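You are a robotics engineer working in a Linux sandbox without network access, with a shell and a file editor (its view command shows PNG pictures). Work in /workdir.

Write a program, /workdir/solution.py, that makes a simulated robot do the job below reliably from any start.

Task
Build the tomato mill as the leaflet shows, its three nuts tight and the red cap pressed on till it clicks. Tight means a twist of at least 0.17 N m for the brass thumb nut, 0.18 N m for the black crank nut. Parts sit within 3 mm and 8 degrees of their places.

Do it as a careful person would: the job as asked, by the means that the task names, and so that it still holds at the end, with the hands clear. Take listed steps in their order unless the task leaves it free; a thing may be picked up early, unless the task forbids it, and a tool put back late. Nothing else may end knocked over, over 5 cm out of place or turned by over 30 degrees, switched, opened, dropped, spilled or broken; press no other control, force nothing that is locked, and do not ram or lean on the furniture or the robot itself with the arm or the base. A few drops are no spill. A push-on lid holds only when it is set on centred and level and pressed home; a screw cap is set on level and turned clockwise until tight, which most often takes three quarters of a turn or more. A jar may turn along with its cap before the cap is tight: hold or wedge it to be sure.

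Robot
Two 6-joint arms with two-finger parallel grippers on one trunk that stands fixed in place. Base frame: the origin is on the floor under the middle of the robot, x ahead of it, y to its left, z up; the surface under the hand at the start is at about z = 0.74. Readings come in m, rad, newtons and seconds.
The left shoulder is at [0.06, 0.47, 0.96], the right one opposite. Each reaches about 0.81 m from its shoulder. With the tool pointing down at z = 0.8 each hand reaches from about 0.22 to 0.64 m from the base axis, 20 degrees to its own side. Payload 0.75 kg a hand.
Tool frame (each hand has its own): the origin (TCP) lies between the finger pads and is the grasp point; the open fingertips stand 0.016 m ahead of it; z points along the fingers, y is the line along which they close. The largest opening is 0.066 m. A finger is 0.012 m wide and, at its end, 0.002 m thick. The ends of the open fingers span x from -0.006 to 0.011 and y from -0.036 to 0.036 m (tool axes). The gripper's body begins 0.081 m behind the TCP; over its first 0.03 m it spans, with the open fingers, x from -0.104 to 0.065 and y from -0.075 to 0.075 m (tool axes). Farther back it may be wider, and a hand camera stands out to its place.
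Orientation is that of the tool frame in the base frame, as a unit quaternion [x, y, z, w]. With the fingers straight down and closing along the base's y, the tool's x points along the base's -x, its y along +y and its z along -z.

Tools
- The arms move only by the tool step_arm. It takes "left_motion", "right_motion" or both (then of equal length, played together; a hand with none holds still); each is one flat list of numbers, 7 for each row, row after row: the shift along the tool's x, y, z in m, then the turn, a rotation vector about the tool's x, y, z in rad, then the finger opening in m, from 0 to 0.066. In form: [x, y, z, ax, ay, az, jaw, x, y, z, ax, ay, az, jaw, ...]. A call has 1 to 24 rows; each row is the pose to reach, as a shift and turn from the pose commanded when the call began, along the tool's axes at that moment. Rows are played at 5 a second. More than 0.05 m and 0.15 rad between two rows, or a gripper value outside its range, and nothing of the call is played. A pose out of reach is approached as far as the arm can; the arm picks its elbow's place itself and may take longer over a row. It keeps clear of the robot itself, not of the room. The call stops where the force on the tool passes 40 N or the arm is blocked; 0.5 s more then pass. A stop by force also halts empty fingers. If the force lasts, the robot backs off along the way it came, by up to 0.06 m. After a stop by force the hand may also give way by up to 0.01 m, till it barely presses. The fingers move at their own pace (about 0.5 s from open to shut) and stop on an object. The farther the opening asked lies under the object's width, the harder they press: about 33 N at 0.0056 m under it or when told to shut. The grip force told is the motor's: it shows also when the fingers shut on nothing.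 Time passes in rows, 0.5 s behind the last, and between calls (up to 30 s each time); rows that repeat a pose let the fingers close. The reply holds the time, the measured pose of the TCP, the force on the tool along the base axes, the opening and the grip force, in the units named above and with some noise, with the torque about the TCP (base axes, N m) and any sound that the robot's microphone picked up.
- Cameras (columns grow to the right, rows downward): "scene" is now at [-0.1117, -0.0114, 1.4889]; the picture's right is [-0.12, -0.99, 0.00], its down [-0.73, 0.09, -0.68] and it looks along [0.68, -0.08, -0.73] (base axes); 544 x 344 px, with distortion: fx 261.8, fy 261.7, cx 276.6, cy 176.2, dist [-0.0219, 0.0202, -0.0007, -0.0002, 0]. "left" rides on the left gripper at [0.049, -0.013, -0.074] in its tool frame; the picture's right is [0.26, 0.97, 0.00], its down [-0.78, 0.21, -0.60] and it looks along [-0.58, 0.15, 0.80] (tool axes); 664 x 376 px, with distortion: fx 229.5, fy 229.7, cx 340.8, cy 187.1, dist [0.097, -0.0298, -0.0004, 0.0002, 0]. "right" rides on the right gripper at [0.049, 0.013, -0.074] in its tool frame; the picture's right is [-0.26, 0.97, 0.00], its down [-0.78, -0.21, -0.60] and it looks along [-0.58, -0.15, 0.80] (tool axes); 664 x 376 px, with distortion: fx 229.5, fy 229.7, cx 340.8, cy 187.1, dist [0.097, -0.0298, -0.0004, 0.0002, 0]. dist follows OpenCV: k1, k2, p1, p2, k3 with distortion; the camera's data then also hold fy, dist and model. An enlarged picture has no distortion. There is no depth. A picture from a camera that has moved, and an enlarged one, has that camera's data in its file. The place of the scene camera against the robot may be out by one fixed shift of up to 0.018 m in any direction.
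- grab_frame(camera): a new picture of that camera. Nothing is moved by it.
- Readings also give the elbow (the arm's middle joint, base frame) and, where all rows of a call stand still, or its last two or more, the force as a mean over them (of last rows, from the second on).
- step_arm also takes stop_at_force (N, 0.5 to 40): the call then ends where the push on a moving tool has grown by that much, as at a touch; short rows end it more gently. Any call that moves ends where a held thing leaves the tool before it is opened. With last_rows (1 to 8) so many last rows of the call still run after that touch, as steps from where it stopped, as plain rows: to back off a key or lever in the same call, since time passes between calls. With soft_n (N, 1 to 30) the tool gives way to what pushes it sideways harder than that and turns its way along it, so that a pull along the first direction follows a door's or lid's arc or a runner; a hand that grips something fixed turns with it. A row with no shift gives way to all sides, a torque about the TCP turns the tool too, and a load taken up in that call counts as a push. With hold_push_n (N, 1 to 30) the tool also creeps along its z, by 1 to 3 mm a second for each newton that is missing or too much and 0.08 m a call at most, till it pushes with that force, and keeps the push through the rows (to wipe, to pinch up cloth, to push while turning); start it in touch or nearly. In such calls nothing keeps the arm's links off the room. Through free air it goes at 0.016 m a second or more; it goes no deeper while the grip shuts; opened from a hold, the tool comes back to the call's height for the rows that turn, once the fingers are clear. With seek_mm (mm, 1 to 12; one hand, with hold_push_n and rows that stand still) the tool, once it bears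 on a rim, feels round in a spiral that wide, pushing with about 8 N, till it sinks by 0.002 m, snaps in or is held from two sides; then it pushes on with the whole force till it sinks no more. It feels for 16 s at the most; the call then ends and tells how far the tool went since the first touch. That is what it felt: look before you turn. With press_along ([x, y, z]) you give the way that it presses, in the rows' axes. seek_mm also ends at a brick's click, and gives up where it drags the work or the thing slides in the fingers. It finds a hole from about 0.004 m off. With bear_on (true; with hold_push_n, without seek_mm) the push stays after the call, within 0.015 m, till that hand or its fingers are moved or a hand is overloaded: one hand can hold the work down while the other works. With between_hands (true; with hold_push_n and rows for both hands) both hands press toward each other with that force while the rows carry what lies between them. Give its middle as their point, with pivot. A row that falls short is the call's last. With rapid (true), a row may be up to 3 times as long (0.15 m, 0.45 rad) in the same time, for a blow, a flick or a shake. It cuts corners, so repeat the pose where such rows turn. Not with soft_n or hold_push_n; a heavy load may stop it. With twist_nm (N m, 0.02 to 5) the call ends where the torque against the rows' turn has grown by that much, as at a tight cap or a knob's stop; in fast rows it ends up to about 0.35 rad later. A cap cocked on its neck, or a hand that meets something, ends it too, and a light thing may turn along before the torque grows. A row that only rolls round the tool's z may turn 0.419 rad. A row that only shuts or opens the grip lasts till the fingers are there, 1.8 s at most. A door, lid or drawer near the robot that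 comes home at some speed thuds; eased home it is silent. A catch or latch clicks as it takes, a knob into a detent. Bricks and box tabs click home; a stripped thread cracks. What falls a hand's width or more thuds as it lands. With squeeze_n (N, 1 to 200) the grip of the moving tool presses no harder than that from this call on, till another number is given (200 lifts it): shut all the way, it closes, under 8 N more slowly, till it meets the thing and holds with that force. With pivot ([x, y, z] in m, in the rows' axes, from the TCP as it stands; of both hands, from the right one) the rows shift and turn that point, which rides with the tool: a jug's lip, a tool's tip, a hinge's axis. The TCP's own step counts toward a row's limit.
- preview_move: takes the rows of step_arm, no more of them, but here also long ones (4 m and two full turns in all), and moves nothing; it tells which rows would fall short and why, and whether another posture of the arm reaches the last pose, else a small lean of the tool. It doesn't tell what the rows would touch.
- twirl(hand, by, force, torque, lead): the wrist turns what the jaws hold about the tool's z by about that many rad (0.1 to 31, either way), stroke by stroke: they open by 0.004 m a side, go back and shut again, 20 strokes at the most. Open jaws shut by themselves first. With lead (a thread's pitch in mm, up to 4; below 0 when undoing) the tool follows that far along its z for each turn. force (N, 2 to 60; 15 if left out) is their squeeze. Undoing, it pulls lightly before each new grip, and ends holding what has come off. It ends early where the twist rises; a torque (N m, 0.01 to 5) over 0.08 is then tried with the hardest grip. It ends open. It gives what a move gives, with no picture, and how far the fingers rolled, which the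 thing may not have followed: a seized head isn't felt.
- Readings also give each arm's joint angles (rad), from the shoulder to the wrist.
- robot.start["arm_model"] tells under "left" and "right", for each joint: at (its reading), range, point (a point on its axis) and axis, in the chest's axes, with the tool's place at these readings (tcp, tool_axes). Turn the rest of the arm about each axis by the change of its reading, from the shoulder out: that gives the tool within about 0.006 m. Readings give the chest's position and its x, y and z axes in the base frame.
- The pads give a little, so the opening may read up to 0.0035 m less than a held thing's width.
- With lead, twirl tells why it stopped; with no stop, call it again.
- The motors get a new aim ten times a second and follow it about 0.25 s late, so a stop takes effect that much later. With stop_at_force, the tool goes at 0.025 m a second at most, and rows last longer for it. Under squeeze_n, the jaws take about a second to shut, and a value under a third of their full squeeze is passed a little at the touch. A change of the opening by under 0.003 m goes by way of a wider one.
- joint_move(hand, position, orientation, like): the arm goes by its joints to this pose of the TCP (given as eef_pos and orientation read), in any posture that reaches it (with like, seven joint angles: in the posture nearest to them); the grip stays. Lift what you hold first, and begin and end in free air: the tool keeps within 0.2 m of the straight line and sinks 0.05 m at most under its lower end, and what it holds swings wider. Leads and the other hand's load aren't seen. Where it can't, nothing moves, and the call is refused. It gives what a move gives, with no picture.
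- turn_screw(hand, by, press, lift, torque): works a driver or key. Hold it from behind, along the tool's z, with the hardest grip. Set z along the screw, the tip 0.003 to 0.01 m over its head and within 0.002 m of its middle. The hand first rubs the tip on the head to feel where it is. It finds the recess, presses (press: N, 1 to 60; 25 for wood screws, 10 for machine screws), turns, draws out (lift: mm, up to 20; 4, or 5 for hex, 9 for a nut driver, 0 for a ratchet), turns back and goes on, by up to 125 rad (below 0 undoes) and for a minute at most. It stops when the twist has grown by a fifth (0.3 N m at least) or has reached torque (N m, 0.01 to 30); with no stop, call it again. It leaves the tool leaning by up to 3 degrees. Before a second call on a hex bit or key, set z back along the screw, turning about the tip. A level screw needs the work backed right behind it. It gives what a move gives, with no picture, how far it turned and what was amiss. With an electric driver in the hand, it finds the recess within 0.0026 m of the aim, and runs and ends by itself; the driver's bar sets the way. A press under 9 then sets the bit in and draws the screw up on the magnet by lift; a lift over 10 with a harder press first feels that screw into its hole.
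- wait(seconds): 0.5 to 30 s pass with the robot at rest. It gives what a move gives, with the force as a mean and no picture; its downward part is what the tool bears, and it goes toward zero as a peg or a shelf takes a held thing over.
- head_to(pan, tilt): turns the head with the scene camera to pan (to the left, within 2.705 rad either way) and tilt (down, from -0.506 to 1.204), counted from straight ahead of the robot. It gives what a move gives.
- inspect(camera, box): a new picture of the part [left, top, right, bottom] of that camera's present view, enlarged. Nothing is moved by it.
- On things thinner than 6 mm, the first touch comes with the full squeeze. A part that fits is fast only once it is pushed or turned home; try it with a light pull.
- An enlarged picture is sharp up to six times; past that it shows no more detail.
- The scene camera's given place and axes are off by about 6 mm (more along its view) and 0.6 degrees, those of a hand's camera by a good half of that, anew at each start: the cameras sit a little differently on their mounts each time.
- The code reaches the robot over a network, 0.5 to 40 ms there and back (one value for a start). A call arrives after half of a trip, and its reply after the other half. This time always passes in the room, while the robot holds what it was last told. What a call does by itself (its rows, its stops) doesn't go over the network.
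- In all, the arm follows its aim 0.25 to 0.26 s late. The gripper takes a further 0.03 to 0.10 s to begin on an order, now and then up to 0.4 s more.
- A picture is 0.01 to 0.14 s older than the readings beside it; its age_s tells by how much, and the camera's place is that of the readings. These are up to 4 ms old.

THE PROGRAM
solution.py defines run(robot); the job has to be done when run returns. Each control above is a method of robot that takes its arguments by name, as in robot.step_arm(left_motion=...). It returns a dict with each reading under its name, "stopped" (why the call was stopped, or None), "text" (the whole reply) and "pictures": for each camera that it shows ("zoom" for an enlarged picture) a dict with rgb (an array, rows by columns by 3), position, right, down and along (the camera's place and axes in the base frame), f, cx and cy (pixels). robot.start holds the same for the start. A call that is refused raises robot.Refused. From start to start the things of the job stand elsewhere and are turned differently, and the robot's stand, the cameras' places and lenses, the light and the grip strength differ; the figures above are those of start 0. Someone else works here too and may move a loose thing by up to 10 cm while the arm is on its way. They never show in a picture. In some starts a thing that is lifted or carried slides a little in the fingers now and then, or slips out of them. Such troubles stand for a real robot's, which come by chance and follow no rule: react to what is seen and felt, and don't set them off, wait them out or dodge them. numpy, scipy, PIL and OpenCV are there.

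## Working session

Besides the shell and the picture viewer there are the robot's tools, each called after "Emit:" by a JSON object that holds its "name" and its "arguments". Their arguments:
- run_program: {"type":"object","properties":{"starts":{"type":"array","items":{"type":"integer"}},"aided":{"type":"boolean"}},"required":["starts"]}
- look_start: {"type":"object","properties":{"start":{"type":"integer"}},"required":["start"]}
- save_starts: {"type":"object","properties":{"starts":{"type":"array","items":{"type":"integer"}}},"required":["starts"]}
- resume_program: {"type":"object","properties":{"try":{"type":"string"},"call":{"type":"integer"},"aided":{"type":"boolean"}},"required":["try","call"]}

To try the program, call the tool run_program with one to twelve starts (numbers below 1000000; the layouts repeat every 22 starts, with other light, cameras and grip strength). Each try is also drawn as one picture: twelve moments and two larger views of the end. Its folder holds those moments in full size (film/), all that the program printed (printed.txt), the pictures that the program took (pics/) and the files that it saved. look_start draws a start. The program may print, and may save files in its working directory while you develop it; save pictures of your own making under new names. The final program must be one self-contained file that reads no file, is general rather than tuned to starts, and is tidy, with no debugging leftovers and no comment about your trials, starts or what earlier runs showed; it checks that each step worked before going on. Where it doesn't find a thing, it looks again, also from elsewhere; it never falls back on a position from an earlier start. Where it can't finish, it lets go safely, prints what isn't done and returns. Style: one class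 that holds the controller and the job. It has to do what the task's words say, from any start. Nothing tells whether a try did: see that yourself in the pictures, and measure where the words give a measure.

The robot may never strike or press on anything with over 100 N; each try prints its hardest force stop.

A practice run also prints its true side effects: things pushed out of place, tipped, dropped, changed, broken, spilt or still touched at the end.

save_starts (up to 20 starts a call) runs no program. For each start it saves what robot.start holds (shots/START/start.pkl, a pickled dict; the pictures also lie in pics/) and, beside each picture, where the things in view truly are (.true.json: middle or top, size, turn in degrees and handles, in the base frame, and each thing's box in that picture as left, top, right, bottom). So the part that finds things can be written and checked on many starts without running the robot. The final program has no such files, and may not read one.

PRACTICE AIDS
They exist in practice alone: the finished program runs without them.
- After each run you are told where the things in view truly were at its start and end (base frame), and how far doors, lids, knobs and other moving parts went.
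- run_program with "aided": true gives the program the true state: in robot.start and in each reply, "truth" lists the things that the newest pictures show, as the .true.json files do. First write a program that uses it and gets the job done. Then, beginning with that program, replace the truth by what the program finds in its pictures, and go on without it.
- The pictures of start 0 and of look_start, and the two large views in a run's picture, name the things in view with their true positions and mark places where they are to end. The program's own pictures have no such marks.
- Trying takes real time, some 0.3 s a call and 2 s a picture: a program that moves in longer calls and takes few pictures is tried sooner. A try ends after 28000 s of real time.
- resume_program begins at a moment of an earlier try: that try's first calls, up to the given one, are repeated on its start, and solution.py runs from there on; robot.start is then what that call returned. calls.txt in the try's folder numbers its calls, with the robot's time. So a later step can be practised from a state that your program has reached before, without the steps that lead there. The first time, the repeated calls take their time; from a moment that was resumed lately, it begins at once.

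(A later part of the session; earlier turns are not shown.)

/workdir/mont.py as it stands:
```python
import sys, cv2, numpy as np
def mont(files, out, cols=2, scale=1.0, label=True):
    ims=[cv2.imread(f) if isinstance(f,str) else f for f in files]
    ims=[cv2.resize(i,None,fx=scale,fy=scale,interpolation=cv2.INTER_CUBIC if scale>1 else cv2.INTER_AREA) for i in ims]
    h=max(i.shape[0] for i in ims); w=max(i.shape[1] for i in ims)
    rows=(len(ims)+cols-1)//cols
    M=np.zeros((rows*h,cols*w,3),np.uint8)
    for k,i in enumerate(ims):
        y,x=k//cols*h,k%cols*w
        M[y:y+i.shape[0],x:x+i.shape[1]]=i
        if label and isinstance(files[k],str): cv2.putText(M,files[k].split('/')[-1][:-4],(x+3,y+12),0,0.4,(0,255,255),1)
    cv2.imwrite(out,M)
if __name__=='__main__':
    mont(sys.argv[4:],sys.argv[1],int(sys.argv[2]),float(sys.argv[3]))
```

```bash
cd /workdir; ls runs/022_start0 | head -30; cat runs/022_start0/printed.txt; grep -n "black" runs/022_start0/log.txt | cut -c1-150 | grep -v obs | head -30; tail -3 runs/022_start0/log.txt | cut -c1-200
```

```text
calls.txt
ck_0049_survey.pkl
ck_0213_lay_out.pkl
ck_0224_fetch_bowl.pkl
ck_0265_mount_bowl.pkl
ck_0280_fetch_hopper.pkl
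ck_0326_mount_hopper.pkl
ck_0344_fetch_sieve.pkl
ck_0383_mount_sieve.pkl
ck_0399_fetch_rotor.pkl
ck_0440_mount_rotor.pkl
ck_0462_fetch_bridge.pkl
ck_0508_mount_bridge.pkl
ck_0521_fetch_first_brass_nut.pkl
ck_0599_mount_first_brass_nut.pkl
ck_0615_fetch_second_brass_nut.pkl
ck_0688_mount_second_brass_nut.pkl
ck_0717_fetch_crank.pkl
ck_0764_mount_crank.pkl
ck_0784_fetch_black_nut.pkl
film
film.png
log.txt
ov
pics
printed.txt
solution.py
trace.pkl
Trouble: the right arm was stopped: stopped in row 2 (right hand): the arm was blocked (hand on something outside); the commanded pose is now the measured one
Trouble: the black nut is not where it was
Trouble: the black nut is nowhere to be seen
Trouble: the black nut is not where it was
Trouble: the black nut is nowhere to be seen
Trouble('the black nut is nowhere to be seen')
74:  83  129.8       see r crank 0.99/85 ; black 0.76/34 0.6 -1.7 -1 -0 0.1 -0; brass 0.73/51 1 0.1 -1.8 0 0 0
162: 154  227.1     see r stand 0.96/178 ; hopper 0.85/235 ; bridge 0.73/56 ; NO black 0.44/16 ; brass 0.76/34 1 -0.8 -0.6 0 0 0; NO cap 0.47/15 0.9 -
386: 332  446.0       see l stand 0.91/57 ; hopper 1.00/17 ; bridge 1.00/68 -0.1 -0.1 -1.3 0.1 0.1 -0; bowl 1.00/18 ; sieve 0.96/137 ; black 0.97/34 1
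530: 446  572.9       see r bridge 0.96/289 ; black 0.67/33 0.1 0.9 0.2 0.1 -0 0
946: 764 1019.9 mount black nut
947: 764 1019.9   fetch black nut
948: 764 1019.9     pick black nut right G(tilt 0.00)
952: 768 1032.7       see r black 0.62/167 2.5 -0.8 -2.7 0.1 -0.1 -0
954: 770 1034.5       see r black 0.75/59 0.1 -0.7 -2.2 -0 0 -0
956: 772 1035.5       see r black 0.59/222 0.4 -1 -1.4 0.1 0 0
970: 784 1047.5       see r black*0 0.76/181 0.1 -0.7 -2.9 0.4 0.2 0
980: 792 1065.9     see r black*2 0.69/188 0.1 -0.3 -0.1 -0.1 -1.8 2.1; hopper 0.97/143 ; bridge 0.88/156 ; crank 0.92/254 0.4 -0.7 1.2 -0 0.1 0.1
981: 793 1065.9     see l rotor 0.76/29 ; bridge 0.73/41 ; crank 0.93/200 -2.2 -0.9 0.6 -0.1 0.2 0; black*1 0.99/150 3.7 1.1 1 -0.1 2.3 0.3
986: 795 1069.6     see r black*1 0.71/191 -0.8 0.2 -0.9 1 -2.8 0.6; hopper 0.93/150 ; rotor 0.74/19 ; bridge 0.91/164 ; crank 0.85/180 
987: 796 1069.6     see l hopper 1.00/58 ; rotor 0.83/81 ; bridge 0.78/158 -1 -0.4 0.2 -0.1 -0 0.1; crank 0.90/295 -2.4 -0.9 0.6 0 0.3 -0; black*1 0.9
1009: 815 1087.0     see r black*0 0.67/192 -1 0 -0.7 0 -1.2 -0.1; hopper 0.94/86 ; sieve 0.85/13 0.3 0.4 1.3 0.1 -0 0; rotor 0.69/39 ; bridge 0.53/20
1010: 816 1087.0     see l hopper 1.00/51 ; rotor 0.77/44 ; bridge 0.89/172 -1.6 -0.4 0.5 -0.1 -0 0.1; crank 0.87/327 ; black*1 0.92/160 3 0.1 -0.7 -0
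1034: 835 1112.4     see r black*0 0.71/181 -1.2 -2.2 -1.8 2.7 0.5 2.7; hopper 0.99/119 ; sieve 1.00/37 0.1 -0.3 -0.8 -0 -0.1 0; NO rotor 0.47/85 ; br
1035: 836 1112.4     see l hopper 0.92/326 ; bridge 0.99/114 ; brass 0.82/50 0.2 -5.9 -2.5 0.3 -0.1 -0.2; crank 0.74/223 -0.5 -0.8 -0.1 -0.1 -0.2 0.1;
1039: 838 1117.1   screw black nut right [-2.7  2.7]
1042: 841 1121.7     see r black 0.57/235 -1.7 -0.1 -0.3 1 -1.3 0.1
1055: 852 1138.9     see r black 0.64/236 -0.9 -0 -0.3 0.9 -0.3 0
1061: 856 1148.2     see r black 0.64/235 -0.2 0.3 -1.7 -0.5 0.4 0
1068: 861 1158.2     see r black 0.63/237 
1076: 867 1170.1     see r black 0.59/237 
1082: 871 1179.0     see r black 0.61/237 
1090: 877 1191.9     see r black 0.67/237 -1.3 0.6 -0.2 -0.1 -0.3 -0
1098: 883 1201.5     see r black 0.63/236 
1108: 891 1210.5     see r black 0.63/237 
1115: 896 1220.6     see r black 0.68/237 
mill.Trouble: the black nut is nowhere to be seen

 945 1284.3 END cpu 121
```

```bash
cd /workdir; W=330 ./lg 022_start0 815 925
```

```text
815  see r black*0 0.67/192 -1 0 -0.7 0 -1.2 -0.1; hopper 0.94/86 ; sieve 0.85/13 0.3 0.4 1.3 0.1 -0 0; rotor 0.69/39 ; bridge 0.53/208 -0.1 0 -0.8 0.2 -0.5 -0.4; crank 0.84/225 0.8 -0 0.9 0.2 -0.2 0.1
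816  see l hopper 1.00/51 ; rotor 0.77/44 ; bridge 0.89/172 -1.6 -0.4 0.5 -0.1 -0 0.1; crank 0.87/327 ; black*1 0.92/160 3 0.1 -0.7 -0.5 2.5 -0.2
816  seen off [0.7 0.2 6. ] tilt 0.7 yaw -43.2 F [-1.1 2.2 12.5] w 26.0
820  see l crank 0.93/200 0.4 1 -0.1 -0.1 0.5 -0.1
822  see l stand 0.98/125 -0.1 -1.3 0.2 -0.3 0.1 0; hopper 0.86/186 ; bridge 0.76/113 ; crank 0.82/116 ; brass 0.87/55 -0.3 -1.2 -1.5 0 -0 0; cap 0.93/15 1.3 -3 -1.4 -0 -0 0
824  see l crank 0.93/232 -0.2 1 0.3 -0.1 0.2 -0
828  settle 5 [ 0.9 0.1 -1.1 0.6 -0.2 1. ]
832  settle 3 [-0.1 0.3 0.3 0.2 -0.1 0.5]
833  start_nut right [-2.7 2.7]
834  roll 5.17 {'twist_nm': 0.15} lag 0.018 twist 0.09 off [0.3 0.2 4.6] tilt 2.5 yaw 20.9 F [-1.9 0.8 8.2] w 26.0 ['off [0.3 0.2 4.6] tilt 2.5 yaw 20.9']
835  see r black*0 0.71/181 -1.2 -2.2 -1.8 2.7 0.5 2.7; hopper 0.99/119 ; sieve 1.00/37 0.1 -0.3 -0.8 -0 -0.1 0; NO rotor 0.47/85 ; bridge 0.78/77 ; crank 0.98/143
836  see l hopper 0.92/326 ; bridge 0.99/114 ; brass 0.82/50 0.2 -5.9 -2.5 0.3 -0.1 -0.2; crank 0.74/223 -0.5 -0.8 -0.1 -0.1 -0.2 0.1; black*1 0.84/120 -0 -3.8 -1.5 0.2 0.2 -0
836  seen off [-0.5 -2.4 3.9] tilt 1.1 yaw 23.5 F [-1.9 0.8 8.2] w 26.0
838  screw black nut right [-2.7 2.7]
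841  see r black 0.57/235 -1.7 -0.1 -0.3 1 -1.3 0.1
848  settle 8 [ 0.1 -0.2 -0.4 0.7 -0.4 0.1]
849  roll 5.39 {'twist_nm': 0.12, 'squeeze_n': 14} lag 0.024 twist 0.08 F [-0.2 2.9 -0.5] w 27.2 ['off [-0.4 -0. 4. ] tilt 1.3 yaw 23.4']
852  see r black 0.64/236 -0.9 -0 -0.3 0.9 -0.3 0
852  settle 1 [-0.3 -0.7 -1. 0. 0.3 0.4]
853  roll 5.38 {'twist_nm': 0.12, 'squeeze_n': 14} lag 0.027 twist 0.06 F [-1.6 -2.7 0.9] w 27.2 ['off [-0.6 -0. 3.3] tilt 1.9 yaw 23.5']
856  see r black 0.64/235 -0.2 0.3 -1.7 -0.5 0.4 0
857  settle 2 [0.6 0.7 0.5 0.3 0.1 0. ]
858  roll 5.37 {'twist_nm': 0.12, 'squeeze_n': 14} lag 0.027 twist 0.09 F [-0.5 -2.8 0.1] w 26.8 ['off [-0.6 0.1 1.9] tilt 1.5 yaw 23.5']
861  see r black 0.63/237
863  settle 3 [ 0.1 0.4 1. 0.4 0.4 -0. ]
864  roll 5.38 {'twist_nm': 0.12, 'squeeze_n': 14} lag 0.026 twist 0.09 F [-1.7 -2. -0.8] w 26.4 ['off [-0.6 0.1 1. ] tilt 1.4 yaw 23.4']
867  see r black 0.59/237
867  settle 1 [ 0.3 -0.1 0.7 0.2 0.5 0.2]
868  roll 5.37 {'twist_nm': 0.12, 'squeeze_n': 14} lag 0.026 twist 0.10 F [2. 2.3 0.1] w 26.6 ['off [-0.7 0.1 0.4] tilt 1.8 yaw 23.4']
871  see r black 0.61/237
873  settle 3 [-0.1 -0.7 -0.6 0.1 0.1 -0.1]
874  roll 5.36 {'twist_nm': 0.12, 'squeeze_n': 14} lag 0.027 twist 0.07 F [ 1.5 3.3 -0.1] w 27.2 ['off [-0.8 -0. -0.2] tilt 2.1 yaw 23.3']
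877  see r black 0.67/237 -1.3 0.6 -0.2 -0.1 -0.3 -0
879  settle 3 [-0. -0.5 0.7 0.5 0.3 -0. ]
880  roll 1.03 {'twist_nm': 0.28, 'squeeze_n': 200} lag 0.020 twist 0.13 F [ 3.4 4.5 -0.7] w 26.8 ['off [-1.2 0.3 -0.7] tilt 2.1 yaw 23.3']
883  see r black 0.63/236
886  settle 4 [-0.1 0.4 -0.3 0.3 -0.1 -0.2]
887  ! stopped in row 5 (right hand): the torque grew by the amount asked; the commanded pose is now the measured one
887  roll 1.11 {'twist_nm': 0.12, 'squeeze_n': 14} lag 0.000 twist -0.16 F [2.1 1.6 2.8] w 26.8 ['off [-1.2 0.3 -1. ] tilt 2.1 yaw 23.4']
891  see r black 0.63/237
892  settle 2 [-0.7 0.1 -1. 0.2 -0.1 0.2]
893  roll 1.03 {'twist_nm': 0.28, 'squeeze_n': 200} lag 0.024 twist 0.26 F [1.7 1.3 4.2] w 26.0 ['off [-1.2 0.2 -1.2] tilt 2.1 yaw 23.3']
896  see r black 0.68/237
896  settle 1 [-0.4 -0.2 -0.1 0.1 -0.2 0.3]
897  ! stopped in row 8 (right hand): the torque grew by the amount asked; the commanded pose is now the measured one
897  roll 2.09 {'twist_nm': 0.12, 'squeeze_n': 14} lag 0.000 twist -0.03 F [1.7 3.1 0.4] w 0.0 ['off [-1.4 0.4 -1.3] tilt 2.1 yaw 23.3']
901  see r black 0.69/87 -0.6 -1.2 -1.7 0.2 -0.2 0
906  ! stopped in row 2 (right hand): the arm was blocked (hand on something outside); the commanded pose is now the measured one
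906  TROUBLE Trouble the right arm was stopped: stopped in row 2 (right hand): the arm was blocked (hand on something outside); the commanded pose is now the measured one
906  back_off left
909  back_off right
912  mount black nut
912  fetch black nut
912  pick black nut right G(tilt 0.00)
916  TROUBLE Astray the black nut is not where it was
916  see r NO black 0.46/164 -0.3 1.5 -0.3 0 -0.1 0
916  back_off left
917  back_off right
919  regain black nut
925  TROUBLE Trouble the black nut is nowhere to be seen
925  back_off left
```

```bash
cd /workdir; W=230 ./lg 022_start0 545 600 | grep -v " see "
```

```text
548  sink off [ 3. 2.4 12.6] tilt 1.7 yaw 14.3 F [-1.4 4.3 -0.5] w 23.6 :: 1.1,0.8,11.9|-1 1.1,0.7,11.9|-0 1.2,0.6,11.9|-0 1.0,0.9,11.9|-1 0.9,1.3,10.8|-2 v1.2,0.8,10.8|0 v1.4,0.6,10.1|2 v1.6,0.3,10.2|2 v1.4,0.4,10.1|1 v1.4,0.4,10
550  seen off [-0.4 0.8 6. ] tilt 0.4 yaw 13.3 F [-4.6 3.8 5.2] w 23.6
550  start_nut left [-2.7 2.7]
551  roll 5.24 {'twist_nm': 0.15} lag -0.017 twist 0.06 off [-0.4 0.3 4.3] tilt 2.0 yaw -17.1 F [-2.8 1.3 3.8] w 23.2 ['off [-0.4 0.3 4.3] tilt 2.0 yaw -17.1']
553  seen off [-0.6 0.2 4.9] tilt 1.9 yaw -17.0 F [-2.8 1.3 3.8] w 23.2
555  screw first brass nut left [-2.7 2.7]
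565  settle 8 [ 1. -0.2 0.8 0.2 -0.4 -0. ]
566  roll 5.36 {'twist_nm': 0.12, 'squeeze_n': 14} lag -0.016 twist 0.06 F [-0.4 0. 0.2] w 23.6 ['off [-0.2 0.1 4.9] tilt 0.7 yaw -16.8']
569  settle 1 [-0.1 -0.1 0.5 0.3 -0. 0.2]
570  roll 5.38 {'twist_nm': 0.12, 'squeeze_n': 14} lag -0.012 twist 0.06 F [ 2.1 -3.3 0.8] w 24.0 ['off [-0.2 0.2 4. ] tilt 0.8 yaw -16.8']
573  settle 1 [ 0.7 0.2 -1.1 0.2 -0. 0.4]
574  roll 5.38 {'twist_nm': 0.12, 'squeeze_n': 14} lag -0.017 twist 0.06 F [0.2 0.2 0.2] w 24.4 ['off [-0.5 0.4 3.5] tilt 1.1 yaw -16.8']
576  settle 0 [ 0.3 0.1 -0.1 0.2 0.1 0. ]
577  roll 5.37 {'twist_nm': 0.12, 'squeeze_n': 14} lag -0.014 twist 0.08 F [-0.3 1.2 -0.7] w 23.8 ['off [-0.5 0.4 2.6] tilt 1.1 yaw -16.8']
579  settle 0 [ 0.3 -0. 1.1 0.2 0. 0. ]
580  roll 5.38 {'twist_nm': 0.12, 'squeeze_n': 14} lag -0.016 twist 0.05 F [-0.6 1.6 0.3] w 23.6 ['off [-0.4 0.3 1.5] tilt 1.4 yaw -16.9']
583  settle 1 [-0.4 0.1 -0.1 0.1 0.2 0.3]
584  roll 5.39 {'twist_nm': 0.12, 'squeeze_n': 14} lag -0.010 twist 0.10 F [ 0.5 -1.7 0.8] w 24.0 ['off [-0.2 0.3 0.5] tilt 1.3 yaw -16.9']
586  settle 0 [-0.6 0.7 -0.1 0.2 0.4 -0. ]
587  ! stopped in row 6 (left hand): the torque grew by the amount asked; the commanded pose is now the measured one
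587  roll 1.40 {'twist_nm': 0.12, 'squeeze_n': 14} lag 0.000 twist -0.07 F [-0.2 -0.8 0.3] w 24.4 ['off [-0.4 0.2 -0.3] tilt 1.4 yaw -16.8']
592  settle 2 [ 0.2 -0.5 -1. -0.2 -0.2 0.6]
593  ! stopped in row 20 (left hand): the torque grew by the amount asked; the commanded pose is now the measured one
593  roll 0.85 {'twist_nm': 0.28, 'squeeze_n': 200} lag 0.000 twist -0.35 F [ 1.8 -2.8 1.9] w 23.0 ['off [-0.5 0.2 -0.5] tilt 1.6 yaw -16.8']
599  SITS first brass nut off [-0.5 -0.3 0.6] tilt 0.9 yaw -16.8
599  mount second brass nut
599  fetch second brass nut
599  pick second brass nut right G(tilt 0.00)
```

```bash
cd /workdir; ls runs/022_start0/ov | awk '$0>="0870" && $0<="0917"'; python mont.py v/a.jpg 3 0.55 runs/022_start0/ov/0883_right.jpg runs/022_start0/ov/0891_right.jpg runs/022_start0/ov/0896_right.jpg runs/022_start0/ov/0901_right.jpg runs/022_start0/ov/0916_right.jpg runs/022_start0/ov/0836_left.jpg; sed -n '878,908p' runs/022_start0/calls.txt | cut -c1-200
```

```text
0870_right.jpg
0876_right.jpg
0882_right.jpg
0890_right.jpg
0895_right.jpg
0900_right.jpg
0916_right.jpg
878 1192.8 s step_arm
879 1193.8 s step_arm
880 1198.9 s step_arm
881 1200.5 s step_arm
882 1200.5 s inspect
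883 1201.5 s step_arm
884 1202.5 s step_arm
885 1203.4 s step_arm
886 1204.3 s step_arm
887 1207.0 s step_arm
888 1207.9 s step_arm
889 1209.4 s step_arm
890 1209.5 s inspect
891 1210.5 s step_arm
892 1211.4 s step_arm
893 1218.2 s step_arm
894 1219.5 s step_arm
895 1219.5 s inspect
896 1220.6 s step_arm
897 1224.1 s step_arm
898 1225.1 s step_arm
899 1227.2 s step_arm
900 1227.2 s inspect
901 1228.2 s step_arm
902 1229.2 s step_arm
903 1230.1 s step_arm
904 1231.1 s step_arm
905 1232.0 s step_arm
906 1233.2 s step_arm
907 1234.1 s step_arm
908 1235.1 s step_arm[ WARN:0@0.008] global loadsave.cpp:275 findDecoder imread_('runs/022_start0/ov/0883_right.jpg'): can't open/read file: check file path/integrity
[ WARN:0@0.008] global loadsave.cpp:275 findDecoder imread_('runs/022_start0/ov/0891_right.jpg'): can't open/read file: check file path/integrity
[ WARN:0@0.008] global loadsave.cpp:275 findDecoder imread_('runs/022_start0/ov/0896_right.jpg'): can't open/read file: check file path/integrity
[ WARN:0@0.008] global loadsave.cpp:275 findDecoder imread_('runs/022_start0/ov/0901_right.jpg'): can't open/read file: check file path/integrity
Traceback (most recent call last):
  File "/workdir/mont.py", line 14, in <module>
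    mont(sys.argv[4:],sys.argv[1],int(sys.argv[2]),float(sys.argv[3]))
    ~~~~^^^^^^^^^^^^^^^^^^^^^^^^^^^^^^^^^^^^^^^^^^^^^^^^^^^^^^^^^^^^^^
  File "/workdir/mont.py", line 4, in mont
    ims=[cv2.resize(i,None,fx=scale,fy=scale,interpolation=cv2.INTER_CUBIC if scale>1 else cv2.INTER_AREA) for i in ims]
         ~~~~~~~~~~^^^^^^^^^^^^^^^^^^^^^^^^^^^^^^^^^^^^^^^^^^^^^^^^^^^^^^^^^^^^^^^^^^^^^^^^^^^^^^^^^^^^^^^
cv2.error: OpenCV(4.12.0) /io/opencv/modules/imgproc/src/resize.cpp:4208: error: (-215:Assertion failed) !ssize.empty() in function 'resize'
```

View /workdir/v/a.jpg

```text
The path /workdir/v/a.jpg does not exist. Please provide a valid path.
```

```bash
cd /workdir; o=runs/022_start0/ov; python mont.py v/a.jpg 3 0.55 $o/0882_right.jpg $o/0890_right.jpg $o/0895_right.jpg $o/0900_right.jpg $o/0916_right.jpg $o/0836_left.jpg
```

```text
(no output)
```

View /workdir/v/a.jpg

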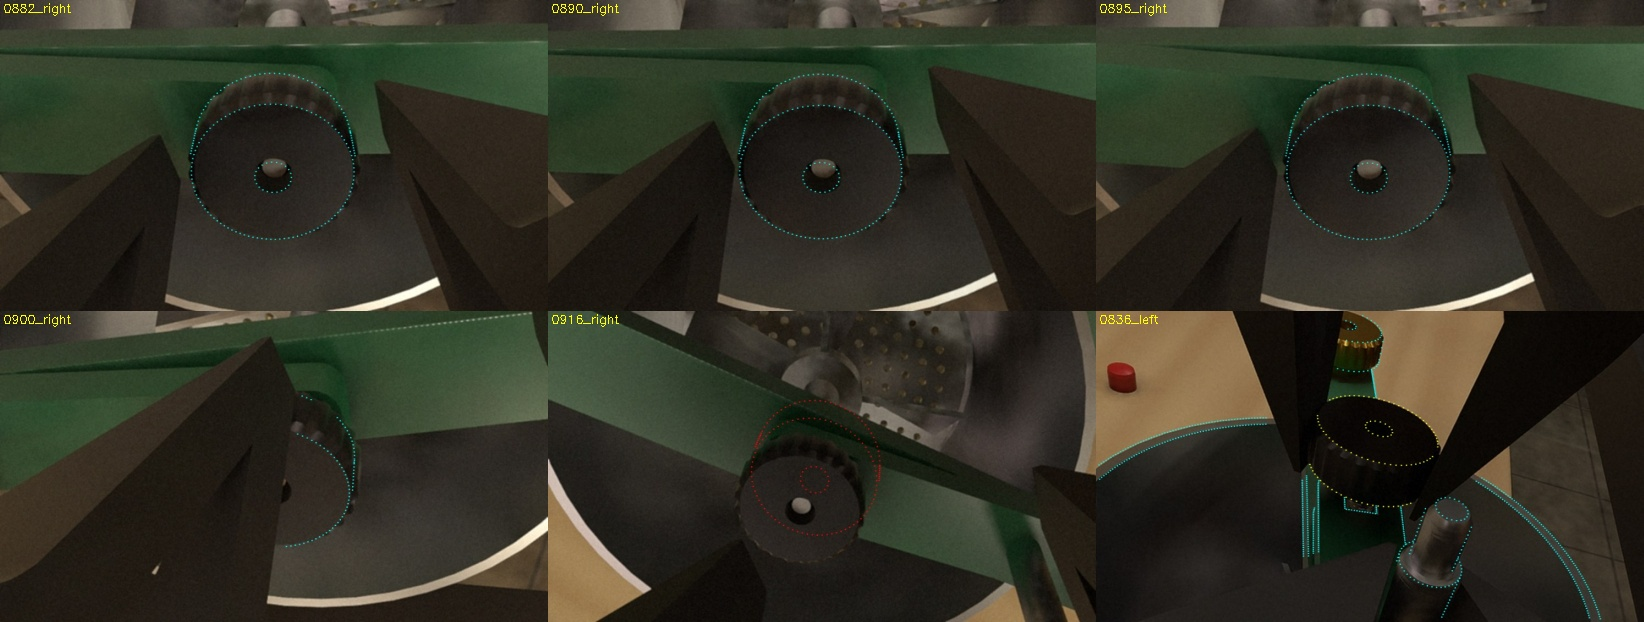

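```bash
cd /workdir; for s in 0 3 6 12 18; do echo == $s; W=200 ./lg 022_start$s | grep -E "roll .*(0.28|lag 0.000)|SITS.*nut|TROUBLE" | sed -E "s/\{'twist_nm': //; s/'squeeze_n': //" | cut -c1-150; done
```

```text
== 0
587  roll 1.40 0.12, 14} lag 0.000 twist -0.07 F [-0.2 -0.8 0.3] w 24.4 ['off [-0.4 0.2 -0.3] tilt 1.4 yaw -16.8']
593  roll 0.85 0.28, 200} lag 0.000 twist -0.35 F [ 1.8 -2.8 1.9] w 23.0 ['off [-0.5 0.2 -0.5] tilt 1.6 yaw -16.8']
599  SITS first brass nut off [-0.5 -0.3 0.6] tilt 0.9 yaw -16.8
678  roll 0.90 0.12, 14} lag 0.000 twist -0.12 F [0.1 0.2 0.7] w 23.8 ['off [-0.4 -0.2 0.3] tilt 0.8 yaw 20.0']
682  roll 0.51 0.28, 200} lag 0.000 twist -0.19 F [ 1.2 0. -0.1] w 23.2 ['off [-0.4 -0.4 0.3] tilt 0.8 yaw 20.0']
688  SITS second brass nut off [0. 0.1 0.3] tilt 0.9 yaw 20.0
880  roll 1.03 0.28, 200} lag 0.020 twist 0.13 F [ 3.4 4.5 -0.7] w 26.8 ['off [-1.2 0.3 -0.7] tilt 2.1 yaw 23.3']
887  roll 1.11 0.12, 14} lag 0.000 twist -0.16 F [2.1 1.6 2.8] w 26.8 ['off [-1.2 0.3 -1. ] tilt 2.1 yaw 23.4']
893  roll 1.03 0.28, 200} lag 0.024 twist 0.26 F [1.7 1.3 4.2] w 26.0 ['off [-1.2 0.2 -1.2] tilt 2.1 yaw 23.3']
897  roll 2.09 0.12, 14} lag 0.000 twist -0.03 F [1.7 3.1 0.4] w 0.0 ['off [-1.4 0.4 -1.3] tilt 2.1 yaw 23.3']
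906  TROUBLE Trouble the right arm was stopped: stopped in row 2 (right hand): the arm was blocked (hand on something outside); the commanded pose is 
916  TROUBLE Astray the black nut is not where it was
925  TROUBLE Trouble the black nut is nowhere to be seen
935  TROUBLE Astray the black nut is not where it was
945  TROUBLE Trouble the black nut is nowhere to be seen
== 3
208  TROUBLE Trouble the bowl does not sit in its place
649  roll 2.16 0.12, 14} lag 0.000 twist -0.25 F [-1.3 1.4 4.4] w 20.4 ['off [-0.3 0.3 -0.3] tilt 0.9 yaw 8.9']
661  roll 0.10 0.28, 200} lag 0.000 twist -0.26 F [ 0.9 -1.5 0.6] w 22.6 ['off [-0.3 0.3 -0.7] tilt 0.9 yaw 8.9']
667  NOT SITS first brass nut off [-0.7 4.7 -0.1] tilt 0.3 yaw 11.2
667  TROUBLE Trouble the first brass nut does not sit in its place
686  TROUBLE Trouble the left arm was stopped: stopped in row 7 (left hand): the held thing left the tool; the commanded pose is now the measured one
695  TROUBLE Trouble the first brass nut is nowhere to be seen
702  TROUBLE Trouble the first brass nut is nowhere to be seen
709  TROUBLE Trouble the first brass nut is nowhere to be seen
== 6
681  roll 0.92 0.12, 14} lag 0.000 twist -0.06 F [-0.5 -0.2 0.4] w 24.0 ['off [-0.4 -0.1 -0.4] tilt 0.3 yaw -12.0']
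693  roll 0.60 0.28, 200} lag 0.000 twist -0.28 F [0.8 0.5 0. ] w 23.2 ['off [-0.2 -0.4 -0.6] tilt 0.3 yaw -12.0']
699  SITS first brass nut off [-0.7 0.6 -0.4] tilt 1.8 yaw -11.8
782  roll 1.03 0.28, 200} lag 0.021 twist 0.29 F [4.1 2.4 3.1] w 23.2 ['off [-0.4 -0.3 -0.5] tilt 0.6 yaw -21.8']
789  roll 2.38 0.12, 14} lag 0.000 twist -0.02 F [-5.5 -5.5 -1.6] w 0.0 ['off [-0.3 -0.3 -0.8] tilt 0.7 yaw -21.8']
801  roll 0.18 0.28, 200} lag 0.000 twist -0.22 F [-2. -2. 0.3] w 22.6 ['off [-0.3 -0.3 -1.1] tilt 0.7 yaw -21.8']
807  NOT SITS second brass nut off [-1.4 -3.2 0.2] tilt 0.7 yaw -23.7
807  TROUBLE Trouble the second brass nut does not sit in its place
827  TROUBLE Trouble the right arm was stopped: stopped in row 8 (right hand): the held thing left the tool; the commanded pose is now the measured on
839  TROUBLE Astray the second brass nut is not where it was
851  TROUBLE Astray the second brass nut is not where it was
863  TROUBLE Astray the second brass nut is not where it was
== 12
55  TROUBLE Astray the bridge is not where it was
127  TROUBLE Astray the black nut did not stay where it was put
559  roll 2.92 0.12, 14} lag 0.000 twist -0.11 F [-2. 3.5 1.7] w 20.8 ['off [-0.4 0.2 -0.3] tilt 0.5 yaw 14.1']
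570  roll 0.11 0.28, 200} lag 0.000 twist -0.12 F [-1.5 1.5 0.1] w 23.2 ['off [-0.4 0.3 -0.6] tilt 0.5 yaw 14.1']
576  SITS first brass nut off [-0.6 0.7 0.2] tilt 0.2 yaw 14.0
655  roll 0.86 0.12, 14} lag 0.000 twist -0.15 F [ 0.3 0.2 -0.4] w 24.2 ['off [-0.3 0. -0.2] tilt 0.9 yaw -44.1']
661  roll 0.43 0.28, 200} lag 0.000 twist -0.28 F [-0.6 0.6 -0.2] w 23.2 ['off [-0.3 -0. -0.3] tilt 0.8 yaw -44.1']
667  SITS second brass nut off [-0.2 -0. 0.4] tilt 0.3 yaw -44.2
816  roll 1.03 0.28, 200} lag 0.021 twist 0.17 F [ 2.4 3.1 -0.2] w 26.4 ['off [-1. 0.3 -0.7] tilt 0.8 yaw 44.7']
819  roll 0.85 0.12, 14} lag 0.000 twist -0.18 F [0.4 0.8 1.6] w 26.7 ['off [-1.1 0.2 -0.8] tilt 1.3 yaw 44.7']
823  roll 1.02 0.28, 200} lag 0.026 twist 0.33 F [2.9 3.3 0.5] w 26.7 ['off [-1.1 0.5 -1.2] tilt 1.2 yaw 44.7']
829  roll 0.42 0.12, 14} lag 0.000 twist -0.24 F [0.9 0.5 1.9] w 27.6 ['off [-1.4 0.9 -1.2] tilt 1.9 yaw 44.7']
833  roll 0.68 0.28, 200} lag 0.000 twist -0.16 F [1.2 1.8 0.8] w 26.4 ['off [-1.4 0.9 -1.2] tilt 1.9 yaw 44.7']
842  SITS black nut off [ 0.2 2.7 -0.2] tilt 3.6 yaw 40.7
979  TROUBLE Trouble the grip does not go into its place
1121  TROUBLE Trouble the grip does not go into its place
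1277  TROUBLE Trouble the cap does not sit in its place
1285  TROUBLE Astray the cap is not where it was
1294  TROUBLE Trouble there is no way to bring the cap to the mill
1296  TROUBLE Trouble there is no way to bring the cap to the mill
1298  TROUBLE Trouble there is no way to bring the cap to the mill
== 18
566  roll 1.04 0.28, 200} lag -0.010 twist 0.18 F [-4.9 4.5 0.1] w 23.4 ['off [-0.4 0.3 -0.7] tilt 0.3 yaw -8.0']
569  roll 0.09 0.12, 14} lag 0.000 twist -0.18 F [ 3.6 -5.1 -0.5] w 22.7 ['off [-0.4 0.3 -0.9] tilt 0.2 yaw -8.0']
581  roll 1.02 0.28, 200} lag -0.035 twist 0.19 F [ 0.3 -0.9 -0.4] w 24.1 ['off [-0.4 0.3 -0.9] tilt 0.2 yaw -8.1']
592  roll 0.77 0.12, 14} lag 0.000 twist -0.05 F [-2.5 3.5 -0.3] w 24.1 ['off [-0.4 0.4 -1. ] tilt 0.3 yaw -8.1']
600  roll 1.02 0.28, 200} lag -0.031 twist 0.34 F [-2. -0.6 0.7] w 20.3 ['off [-0.5 0.4 -1.1] tilt 0.3 yaw -8.1']
607  roll 1.31 0.12, 14} lag 0.000 twist -0.07 F [-1.3 1.5 -0.7] w 24.1 ['off [-0.6 0.4 -1.2] tilt 0.1 yaw -8.1']
617  roll 0.26 0.28, 200} lag 0.000 twist -0.08 F [-1.6 2.2 0.1] w 23.4 ['off [-0.5 0.5 -1.4] tilt 0.2 yaw -8.1']
623  SITS first brass nut off [-0.2 0.9 0.4] tilt 0.3 yaw -8.0
643  TROUBLE Trouble the right arm was stopped: stopped in row 8 (right hand): the held thing left the tool; the commanded pose is now the measured on
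740  roll 1.78 0.12, 14} lag 0.000 twist -0.23 F [-1.1 0.2 -0.2] w 21.3 ['off [-0.2 0.1 0.2] tilt 0.9 yaw -28.7']
746  roll 0.90 0.28, 200} lag 0.000 twist 0.05 F [1.4 0.9 0.6] w 22.7 ['off [-0.2 0.1 -0.2] tilt 0.8 yaw -28.7']
752  SITS second brass nut off [0.5 0.6 0.3] tilt 1.9 yaw -29.5
825  TROUBLE Astray the black nut is not where it was
998  roll 2.01 0.12, 14} lag 0.000 twist -0.19 F [1.6 0.6 1.2] w 26.6 ['off [-0.6 -0. -0.5] tilt 2.1 yaw -27.1']
1003  roll 1.03 0.28, 200} lag 0.023 twist 0.27 F [1.9 2.8 7.8] w 26.2 ['off [-0.2 -0.1 -1.5] tilt 2.0 yaw -27.1']
1008  roll 0.18 0.12, 14} lag 0.000 twist -0.17 F [ 3.8 3.1 -0.1] w 25.2 ['off [-0.7 0.5 -1.7] tilt 1.7 yaw -27.0']
1020  roll 0.61 0.28, 200} lag 0.000 twist -0.16 F [1. 0.7 0.4] w 26.6 ['off [-0.8 -0. -1.4] tilt 1.6 yaw -27.0']
1029  SITS black nut off [ 0.5 0.9 -0.2] tilt 2.7 yaw -25.0
1171  TROUBLE Trouble the grip does not go into its place
1176  TROUBLE Trouble the left arm cannot reach [0.5 0.04 0.81]
1179  TROUBLE Trouble the left arm cannot reach [0.5 0.04 0.81]
1182  TROUBLE Trouble the left arm cannot reach [0.5 0.04 0.81]
1185  TROUBLE Trouble the left arm cannot reach [0.5 0.04 0.81]
```

```bash
cd /workdir; W=260 ./lg 022_start3 190 209; W=260 ./lg 022_start3 661 667;  W=260 ./lg 022_start6 801 807; ls runs/022_start3/ov | awk '$0>="0200" && $0<="0209"'; ls runs/022_start3/ov | awk '$0>="0661" && $0<="0668"'; ls runs/022_start6/ov | awk '$0>="0801" && $0<="0808"'
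```

```text
201  sink off [1. 1. 9.9] tilt 1.1 yaw -0.1 F [-2.4 5.3 -1.1] w 3.3 :: v0.4,2.8,7.3|-1 0.8,2.0,6.2|-2 0.8,1.9,6.2|-1 0.8,1.9,6.2|-0 0.9,1.8,6.2|-1 0.9,1.5,6.3|-2 v-0.4,1.7,5.4|-0 v-0.4,1.8,4.7|-1 v0.2,0.3,4.8|-1 v0.1,0.1,3.0|1 v-0.1,0.5,3.0|-0 v0.4,0.1,2.9|2 v
202  see l bowl*1 0.88/219 2.5 0.3 -1.3 -0.2 -1.6 -1.1; stand 0.86/117
203  see r stand 0.82/651 ; bowl*1 0.82/272 -2 3.1 0.8 1.1 1.1 1.8
203  seen off [0.5 5.8 2.8] tilt 3.4 yaw 0.9 F [-1.8 0. 4.3] w 3.3
207  see l stand 1.00/210 ; bowl*0 0.93/296 1 1.4 0.4 0 -0.5 0
208  see r stand 0.84/652 ; bowl*1 0.78/317 -2 2.4 0.6 1.2 0.8 1.4
208  NOT SITS bowl off [-1.2 3.5 1.1] tilt 1.3 yaw 2.5
208  TROUBLE Trouble the bowl does not sit in its place
208  back_off left
661  ! stopped in row 5 (left hand): the torque grew by the amount asked; the commanded pose is now the measured one
661  roll 0.10 {'twist_nm': 0.28, 'squeeze_n': 200} lag 0.000 twist -0.26 F [ 0.9 -1.5 0.6] w 22.6 ['off [-0.3 0.3 -0.7] tilt 0.9 yaw 8.9']
664  see r brass 0.80/150 -0.6 5 0.5 0.1 -0.8 0
666  see l NO stand 0.88/89 -2 2.8 1.6 0.7 0.5 -0.9; hopper 0.57/75 -1.5 0.1 -0.6 -0 0.1 -0.1; NO bridge 0.94/88 0.5 0.6 0.9 0.1 0.3 -1.4; brass*1 0.59/157 1 2.2 4 2.1 6.7 1.6
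667  see r NO stand 0.45/51 ; hopper 0.67/180 0.2 0.3 0.1 -0.8 0.6 0; bridge 0.76/302 ; brass*1 0.79/150 0.9 5.9 -5.8 -1.5 -7.1 0.7
667  NOT SITS first brass nut off [-0.7 4.7 -0.1] tilt 0.3 yaw 11.2
667  TROUBLE Trouble the first brass nut does not sit in its place
667  back_off left
801  ! stopped in row 6 (right hand): the torque grew by the amount asked; the commanded pose is now the measured one
801  roll 0.18 {'twist_nm': 0.28, 'squeeze_n': 200} lag 0.000 twist -0.22 F [-2. -2. 0.3] w 22.6 ['off [-0.3 -0.3 -1.1] tilt 0.7 yaw -21.8']
804  see l NO brass 0.74/128 9.2 -5.9 -0.8 -0.2 0.3 -0.1
806  see l NO hopper 0.62/190 -0.8 -1 0.4 0.7 0.1 -0.8; NO rotor 0.35/83 ; NO bridge 0.55/497 -1.1 -1 -0.8 0.6 0.2 -0.7; brass*1 0.75/125 9.4 -6 -0.8 -0.5 0.9 -0.1
807  see r NO stand 0.92/262 0.4 -4.4 1.1 0 0 -1.4; bowl 0.87/119 -0.4 -3.6 -1.8 -0.2 0.2 0.2; hopper 0.72/195 ; sieve 0.83/36 0.7 -0.1 0.9 0.1 -0 -0.2; rotor 0.74/19 ; NO bridge 0.76/203 0.5 -1.2 0.9 0.1 -0 -1.7; brass*1 0.78/153 -3 3.2 -0.9 0.9 -0.4 -1.7
807  NOT SITS second brass nut off [-1.4 -3.2 0.2] tilt 0.7 yaw -23.7
807  TROUBLE Trouble the second brass nut does not sit in its place
807  back_off left
0202_left.jpg
0203_right.jpg
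0207_left.jpg
0208_right.jpg
0664_right.jpg
0666_left.jpg
0667_right.jpg
0804_left.jpg
0806_left.jpg
0807_right.jpg
```

```bash
cd /workdir; o=runs/022_start3/ov; p=runs/022_start6/ov; python mont.py v/a.jpg 3 0.6 $o/0203_right.jpg $o/0207_left.jpg $o/0208_right.jpg $o/0664_right.jpg $o/0666_left.jpg $o/0667_right.jpg $p/0804_left.jpg $p/0806_left.jpg $p/0807_right.jpg
```

```text
(no output)
```

View /workdir/v/a.jpg

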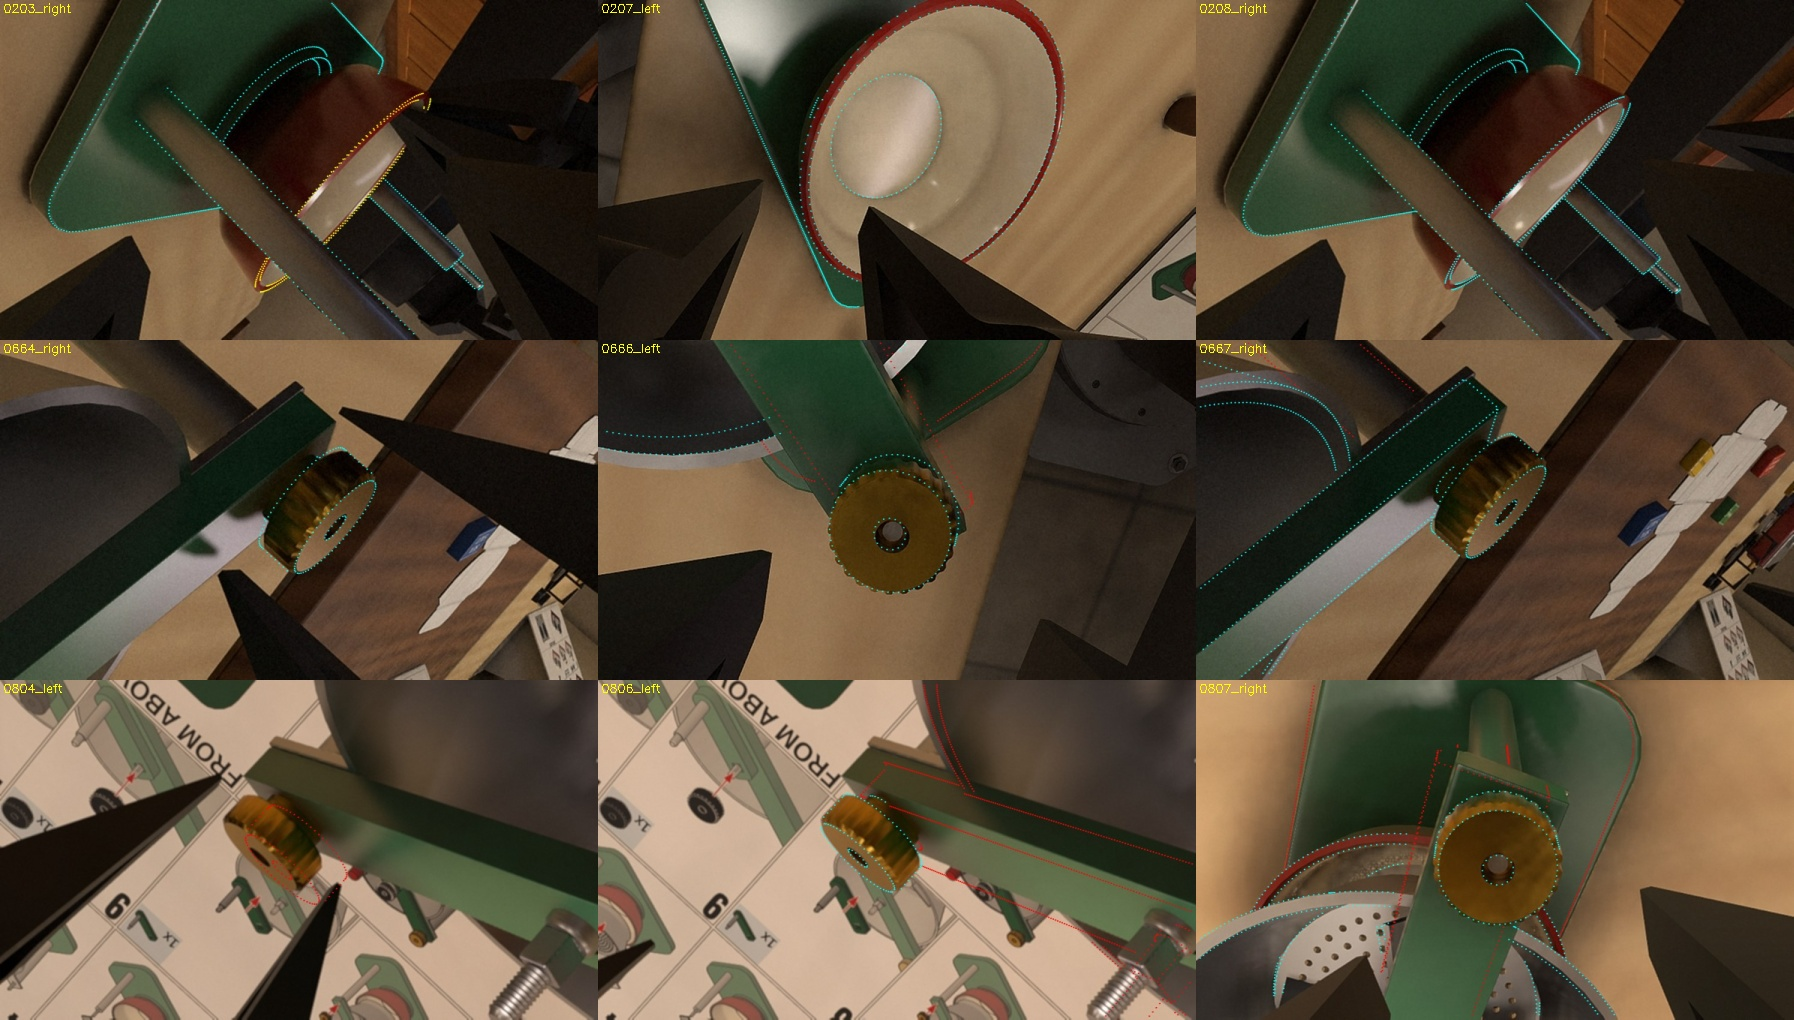

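```bash
cd /workdir; W=700 ./lg 022_start12 842 985 | grep -v " see "
```

```text
842  SITS black nut off [ 0.2 2.7 -0.2] tilt 3.6 yaw 40.7
842  mount grip
842  fetch grip
842  pick grip right G(tilt 0.30)
852  settle 3 [-0.9 0.8 -1.2 -0.1 0.3 -0.4]
859  settle 6 [-0.1 0.6 0.2 -0.2 0. -0. ]
862  -> T(0.1 right G(tilt 0.30))
862  approach right [-0. 0. 0.]
869  seen off [ 0.7 1.5 69.1] tilt 0.5 yaw 19.6 F [-2.9 -5.3 -0.9] w 24.2
869  -> .
869  insert right .
872  seen off [-0.6 -3. 47.5] tilt 1.1 yaw 19.8 F [0. 0.1 0.4] w 24.2
876  settle 4 [ 0.1 -0.5 0.4 0.1 -0.1 -0.2]
897  sink off [ 3.2 0.6 52.1] tilt 0.9 yaw 19.9 F [0. 0.9 0.9] w 24.2 :: v0.3,-0.6,49.6|-2 0.9,-0.2,48.7|1 1.0,0.1,48.6|1 0.9,-0.0,48.4|0 0.6,-0.2,48.3|1 0.7,0.5,48.3|0 v-0.1,0.6,48.1|0 v1.2,-1.0,47.9|1 v-0.1,1.2,47.6|0 v1.6,-1.5,43.9|-0 v2.2,0.4,44.1|2 v1.0,1.2,43.9|3 v1.1,1.3,43.9|3 v1.3,1.5,43.4|3 v1.4,1.7,43.0|7 W0.2,1.0,43.0|3 v2.6,1.3,42.5|11 W2.4,0.6,42.6|7 W1.9,0.3,42.6|6 :: off [ 1.9 0.3 42.6] tilt 0.9 yaw 19.4 F [-1.6 -3.2 5.9] w 23.9
899  seen off [ 2.3 1.1 42.9] tilt 2.2 yaw 19.4 F [-1.6 -3.2 5.9] w 23.9
909  sink off [ 3.9 1. 42.8] tilt 2.6 yaw 19.4 F [1.3 0.8 0. ] w 23.9 :: v1.5,1.6,42.8|4 W0.9,1.1,44.8|1 v-0.0,-0.4,44.0|0 v-0.1,-0.4,44.0|1 v0.2,0.1,43.9|1 v-0.2,-0.7,42.9|1 v0.7,1.1,42.9|3 W-0.9,-1.7,42.9|3 W1.0,0.3,42.6|4 :: off [ 1. 0.3 42.6] tilt 2.2 yaw 19.6 F [-2. -2.9 4.4] w 23.9
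911  seen off [ 1.2 0.3 42.8] tilt 2.3 yaw 19.5 F [-2. -2.9 4.4] w 23.9
915  seen off [-1.1 -1.2 51.6] tilt 0.2 yaw 19.9 F [-4.9 -6.2 -2.1] w 23.9
917  settle 2 [ 0.6 -0.2 -0.2 -0.3 -0.3 -0. ]
931  sink off [ 2.1 0.3 50.2] tilt 0.7 yaw 20.0 F [-2.9 -4.9 -0.6] w 23.9 :: v-0.1,0.2,49.7|1 v0.4,-1.0,45.1|-1 v-0.1,0.8,44.1|1 v0.6,-1.6,43.6|-1 v0.5,-0.5,43.4|0 v0.8,0.9,43.4|1 v0.2,0.6,43.5|2 v0.9,0.2,43.4|4 W1.2,2.0,43.3|7 W0.7,1.3,43.3|2 v-0.2,-0.2,43.5|4 W-0.5,-0.5,43.2|6 :: off [-0.5 -0.5 43.2] tilt 1.9 yaw 19.6 F [-0.5 -0.1 6.5] w 23.9
933  seen off [-0.4 -0. 43. ] tilt 1.0 yaw 19.8 F [-0.5 -0.1 6.5] w 23.9
937  seen off [-0.7 -1.4 51.4] tilt 0.1 yaw 19.9 F [ 0.6 1.1 -2. ] w 23.9
939  settle 2 [ 0.5 -0.3 0.2 0.2 -0.3 -0.3]
953  sink off [ 1.9 0.2 51. ] tilt 0.6 yaw 19.7 F [-2.7 -5.7 -0.9] w 23.9 :: v-0.0,0.3,50.4|1 v0.7,-0.9,49.8|-0 v0.2,-0.1,46.9|-2 v0.1,0.0,45.2|-1 v1.2,0.6,44.4|2 v0.8,1.1,43.9|2 v1.2,0.5,43.6|2 v0.1,0.7,43.4|3 v0.5,0.6,43.4|3 W1.5,1.9,43.3|4 W-0.8,0.7,43.6|4 W1.1,-0.2,43.4|6 :: off [ 1.1 -0.2 43.4] tilt 1.1 yaw 19.5 F [-1. -1.5 5.7] w 23.9
955  seen off [ 1.2 -0.1 43.1] tilt 1.1 yaw 19.5 F [-1. -1.5 5.7] w 23.9
959  seen off [ 1.7 2.1 54.9] tilt 6.4 yaw 19.3 F [3.2 7.2 1.1] w 23.9
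961  settle 2 [ 0.2 -0.2 -0.8 0.2 0.3 -0.2]
976  sink off [ 2.4 -0.1 50.5] tilt 0.2 yaw 19.6 F [-0.6 0. 1.5] w 23.9 :: v0.3,-0.1,47.0|-2 v0.5,0.4,45.0|2 v0.5,0.4,44.9|-2 v0.9,1.1,45.1|1 v0.8,0.9,43.3|-1 v-1.0,-1.1,44.2|1 v-1.6,0.2,43.2|5 v-0.3,0.3,43.3|10 W2.2,1.5,42.9|7 W-1.7,0.8,43.0|9 W1.0,0.2,43.1|3 v0.9,0.7,43.0|5 v1.4,1.1,42.9|11 :: off [ 1.4 1.1 42.9] tilt 0.7 yaw 19.9 F [ 0.7 2.6 11.2] w 23.9
978  seen off [ 1.1 0.7 43.5] tilt 5.4 yaw 19.7 F [ 0.7 2.6 11.2] w 23.9
979  TROUBLE Trouble the grip does not go into its place
979  back_off left
981  back_off right
984  put_down right [ 583.1 -209. 740. ] 0.0419
```

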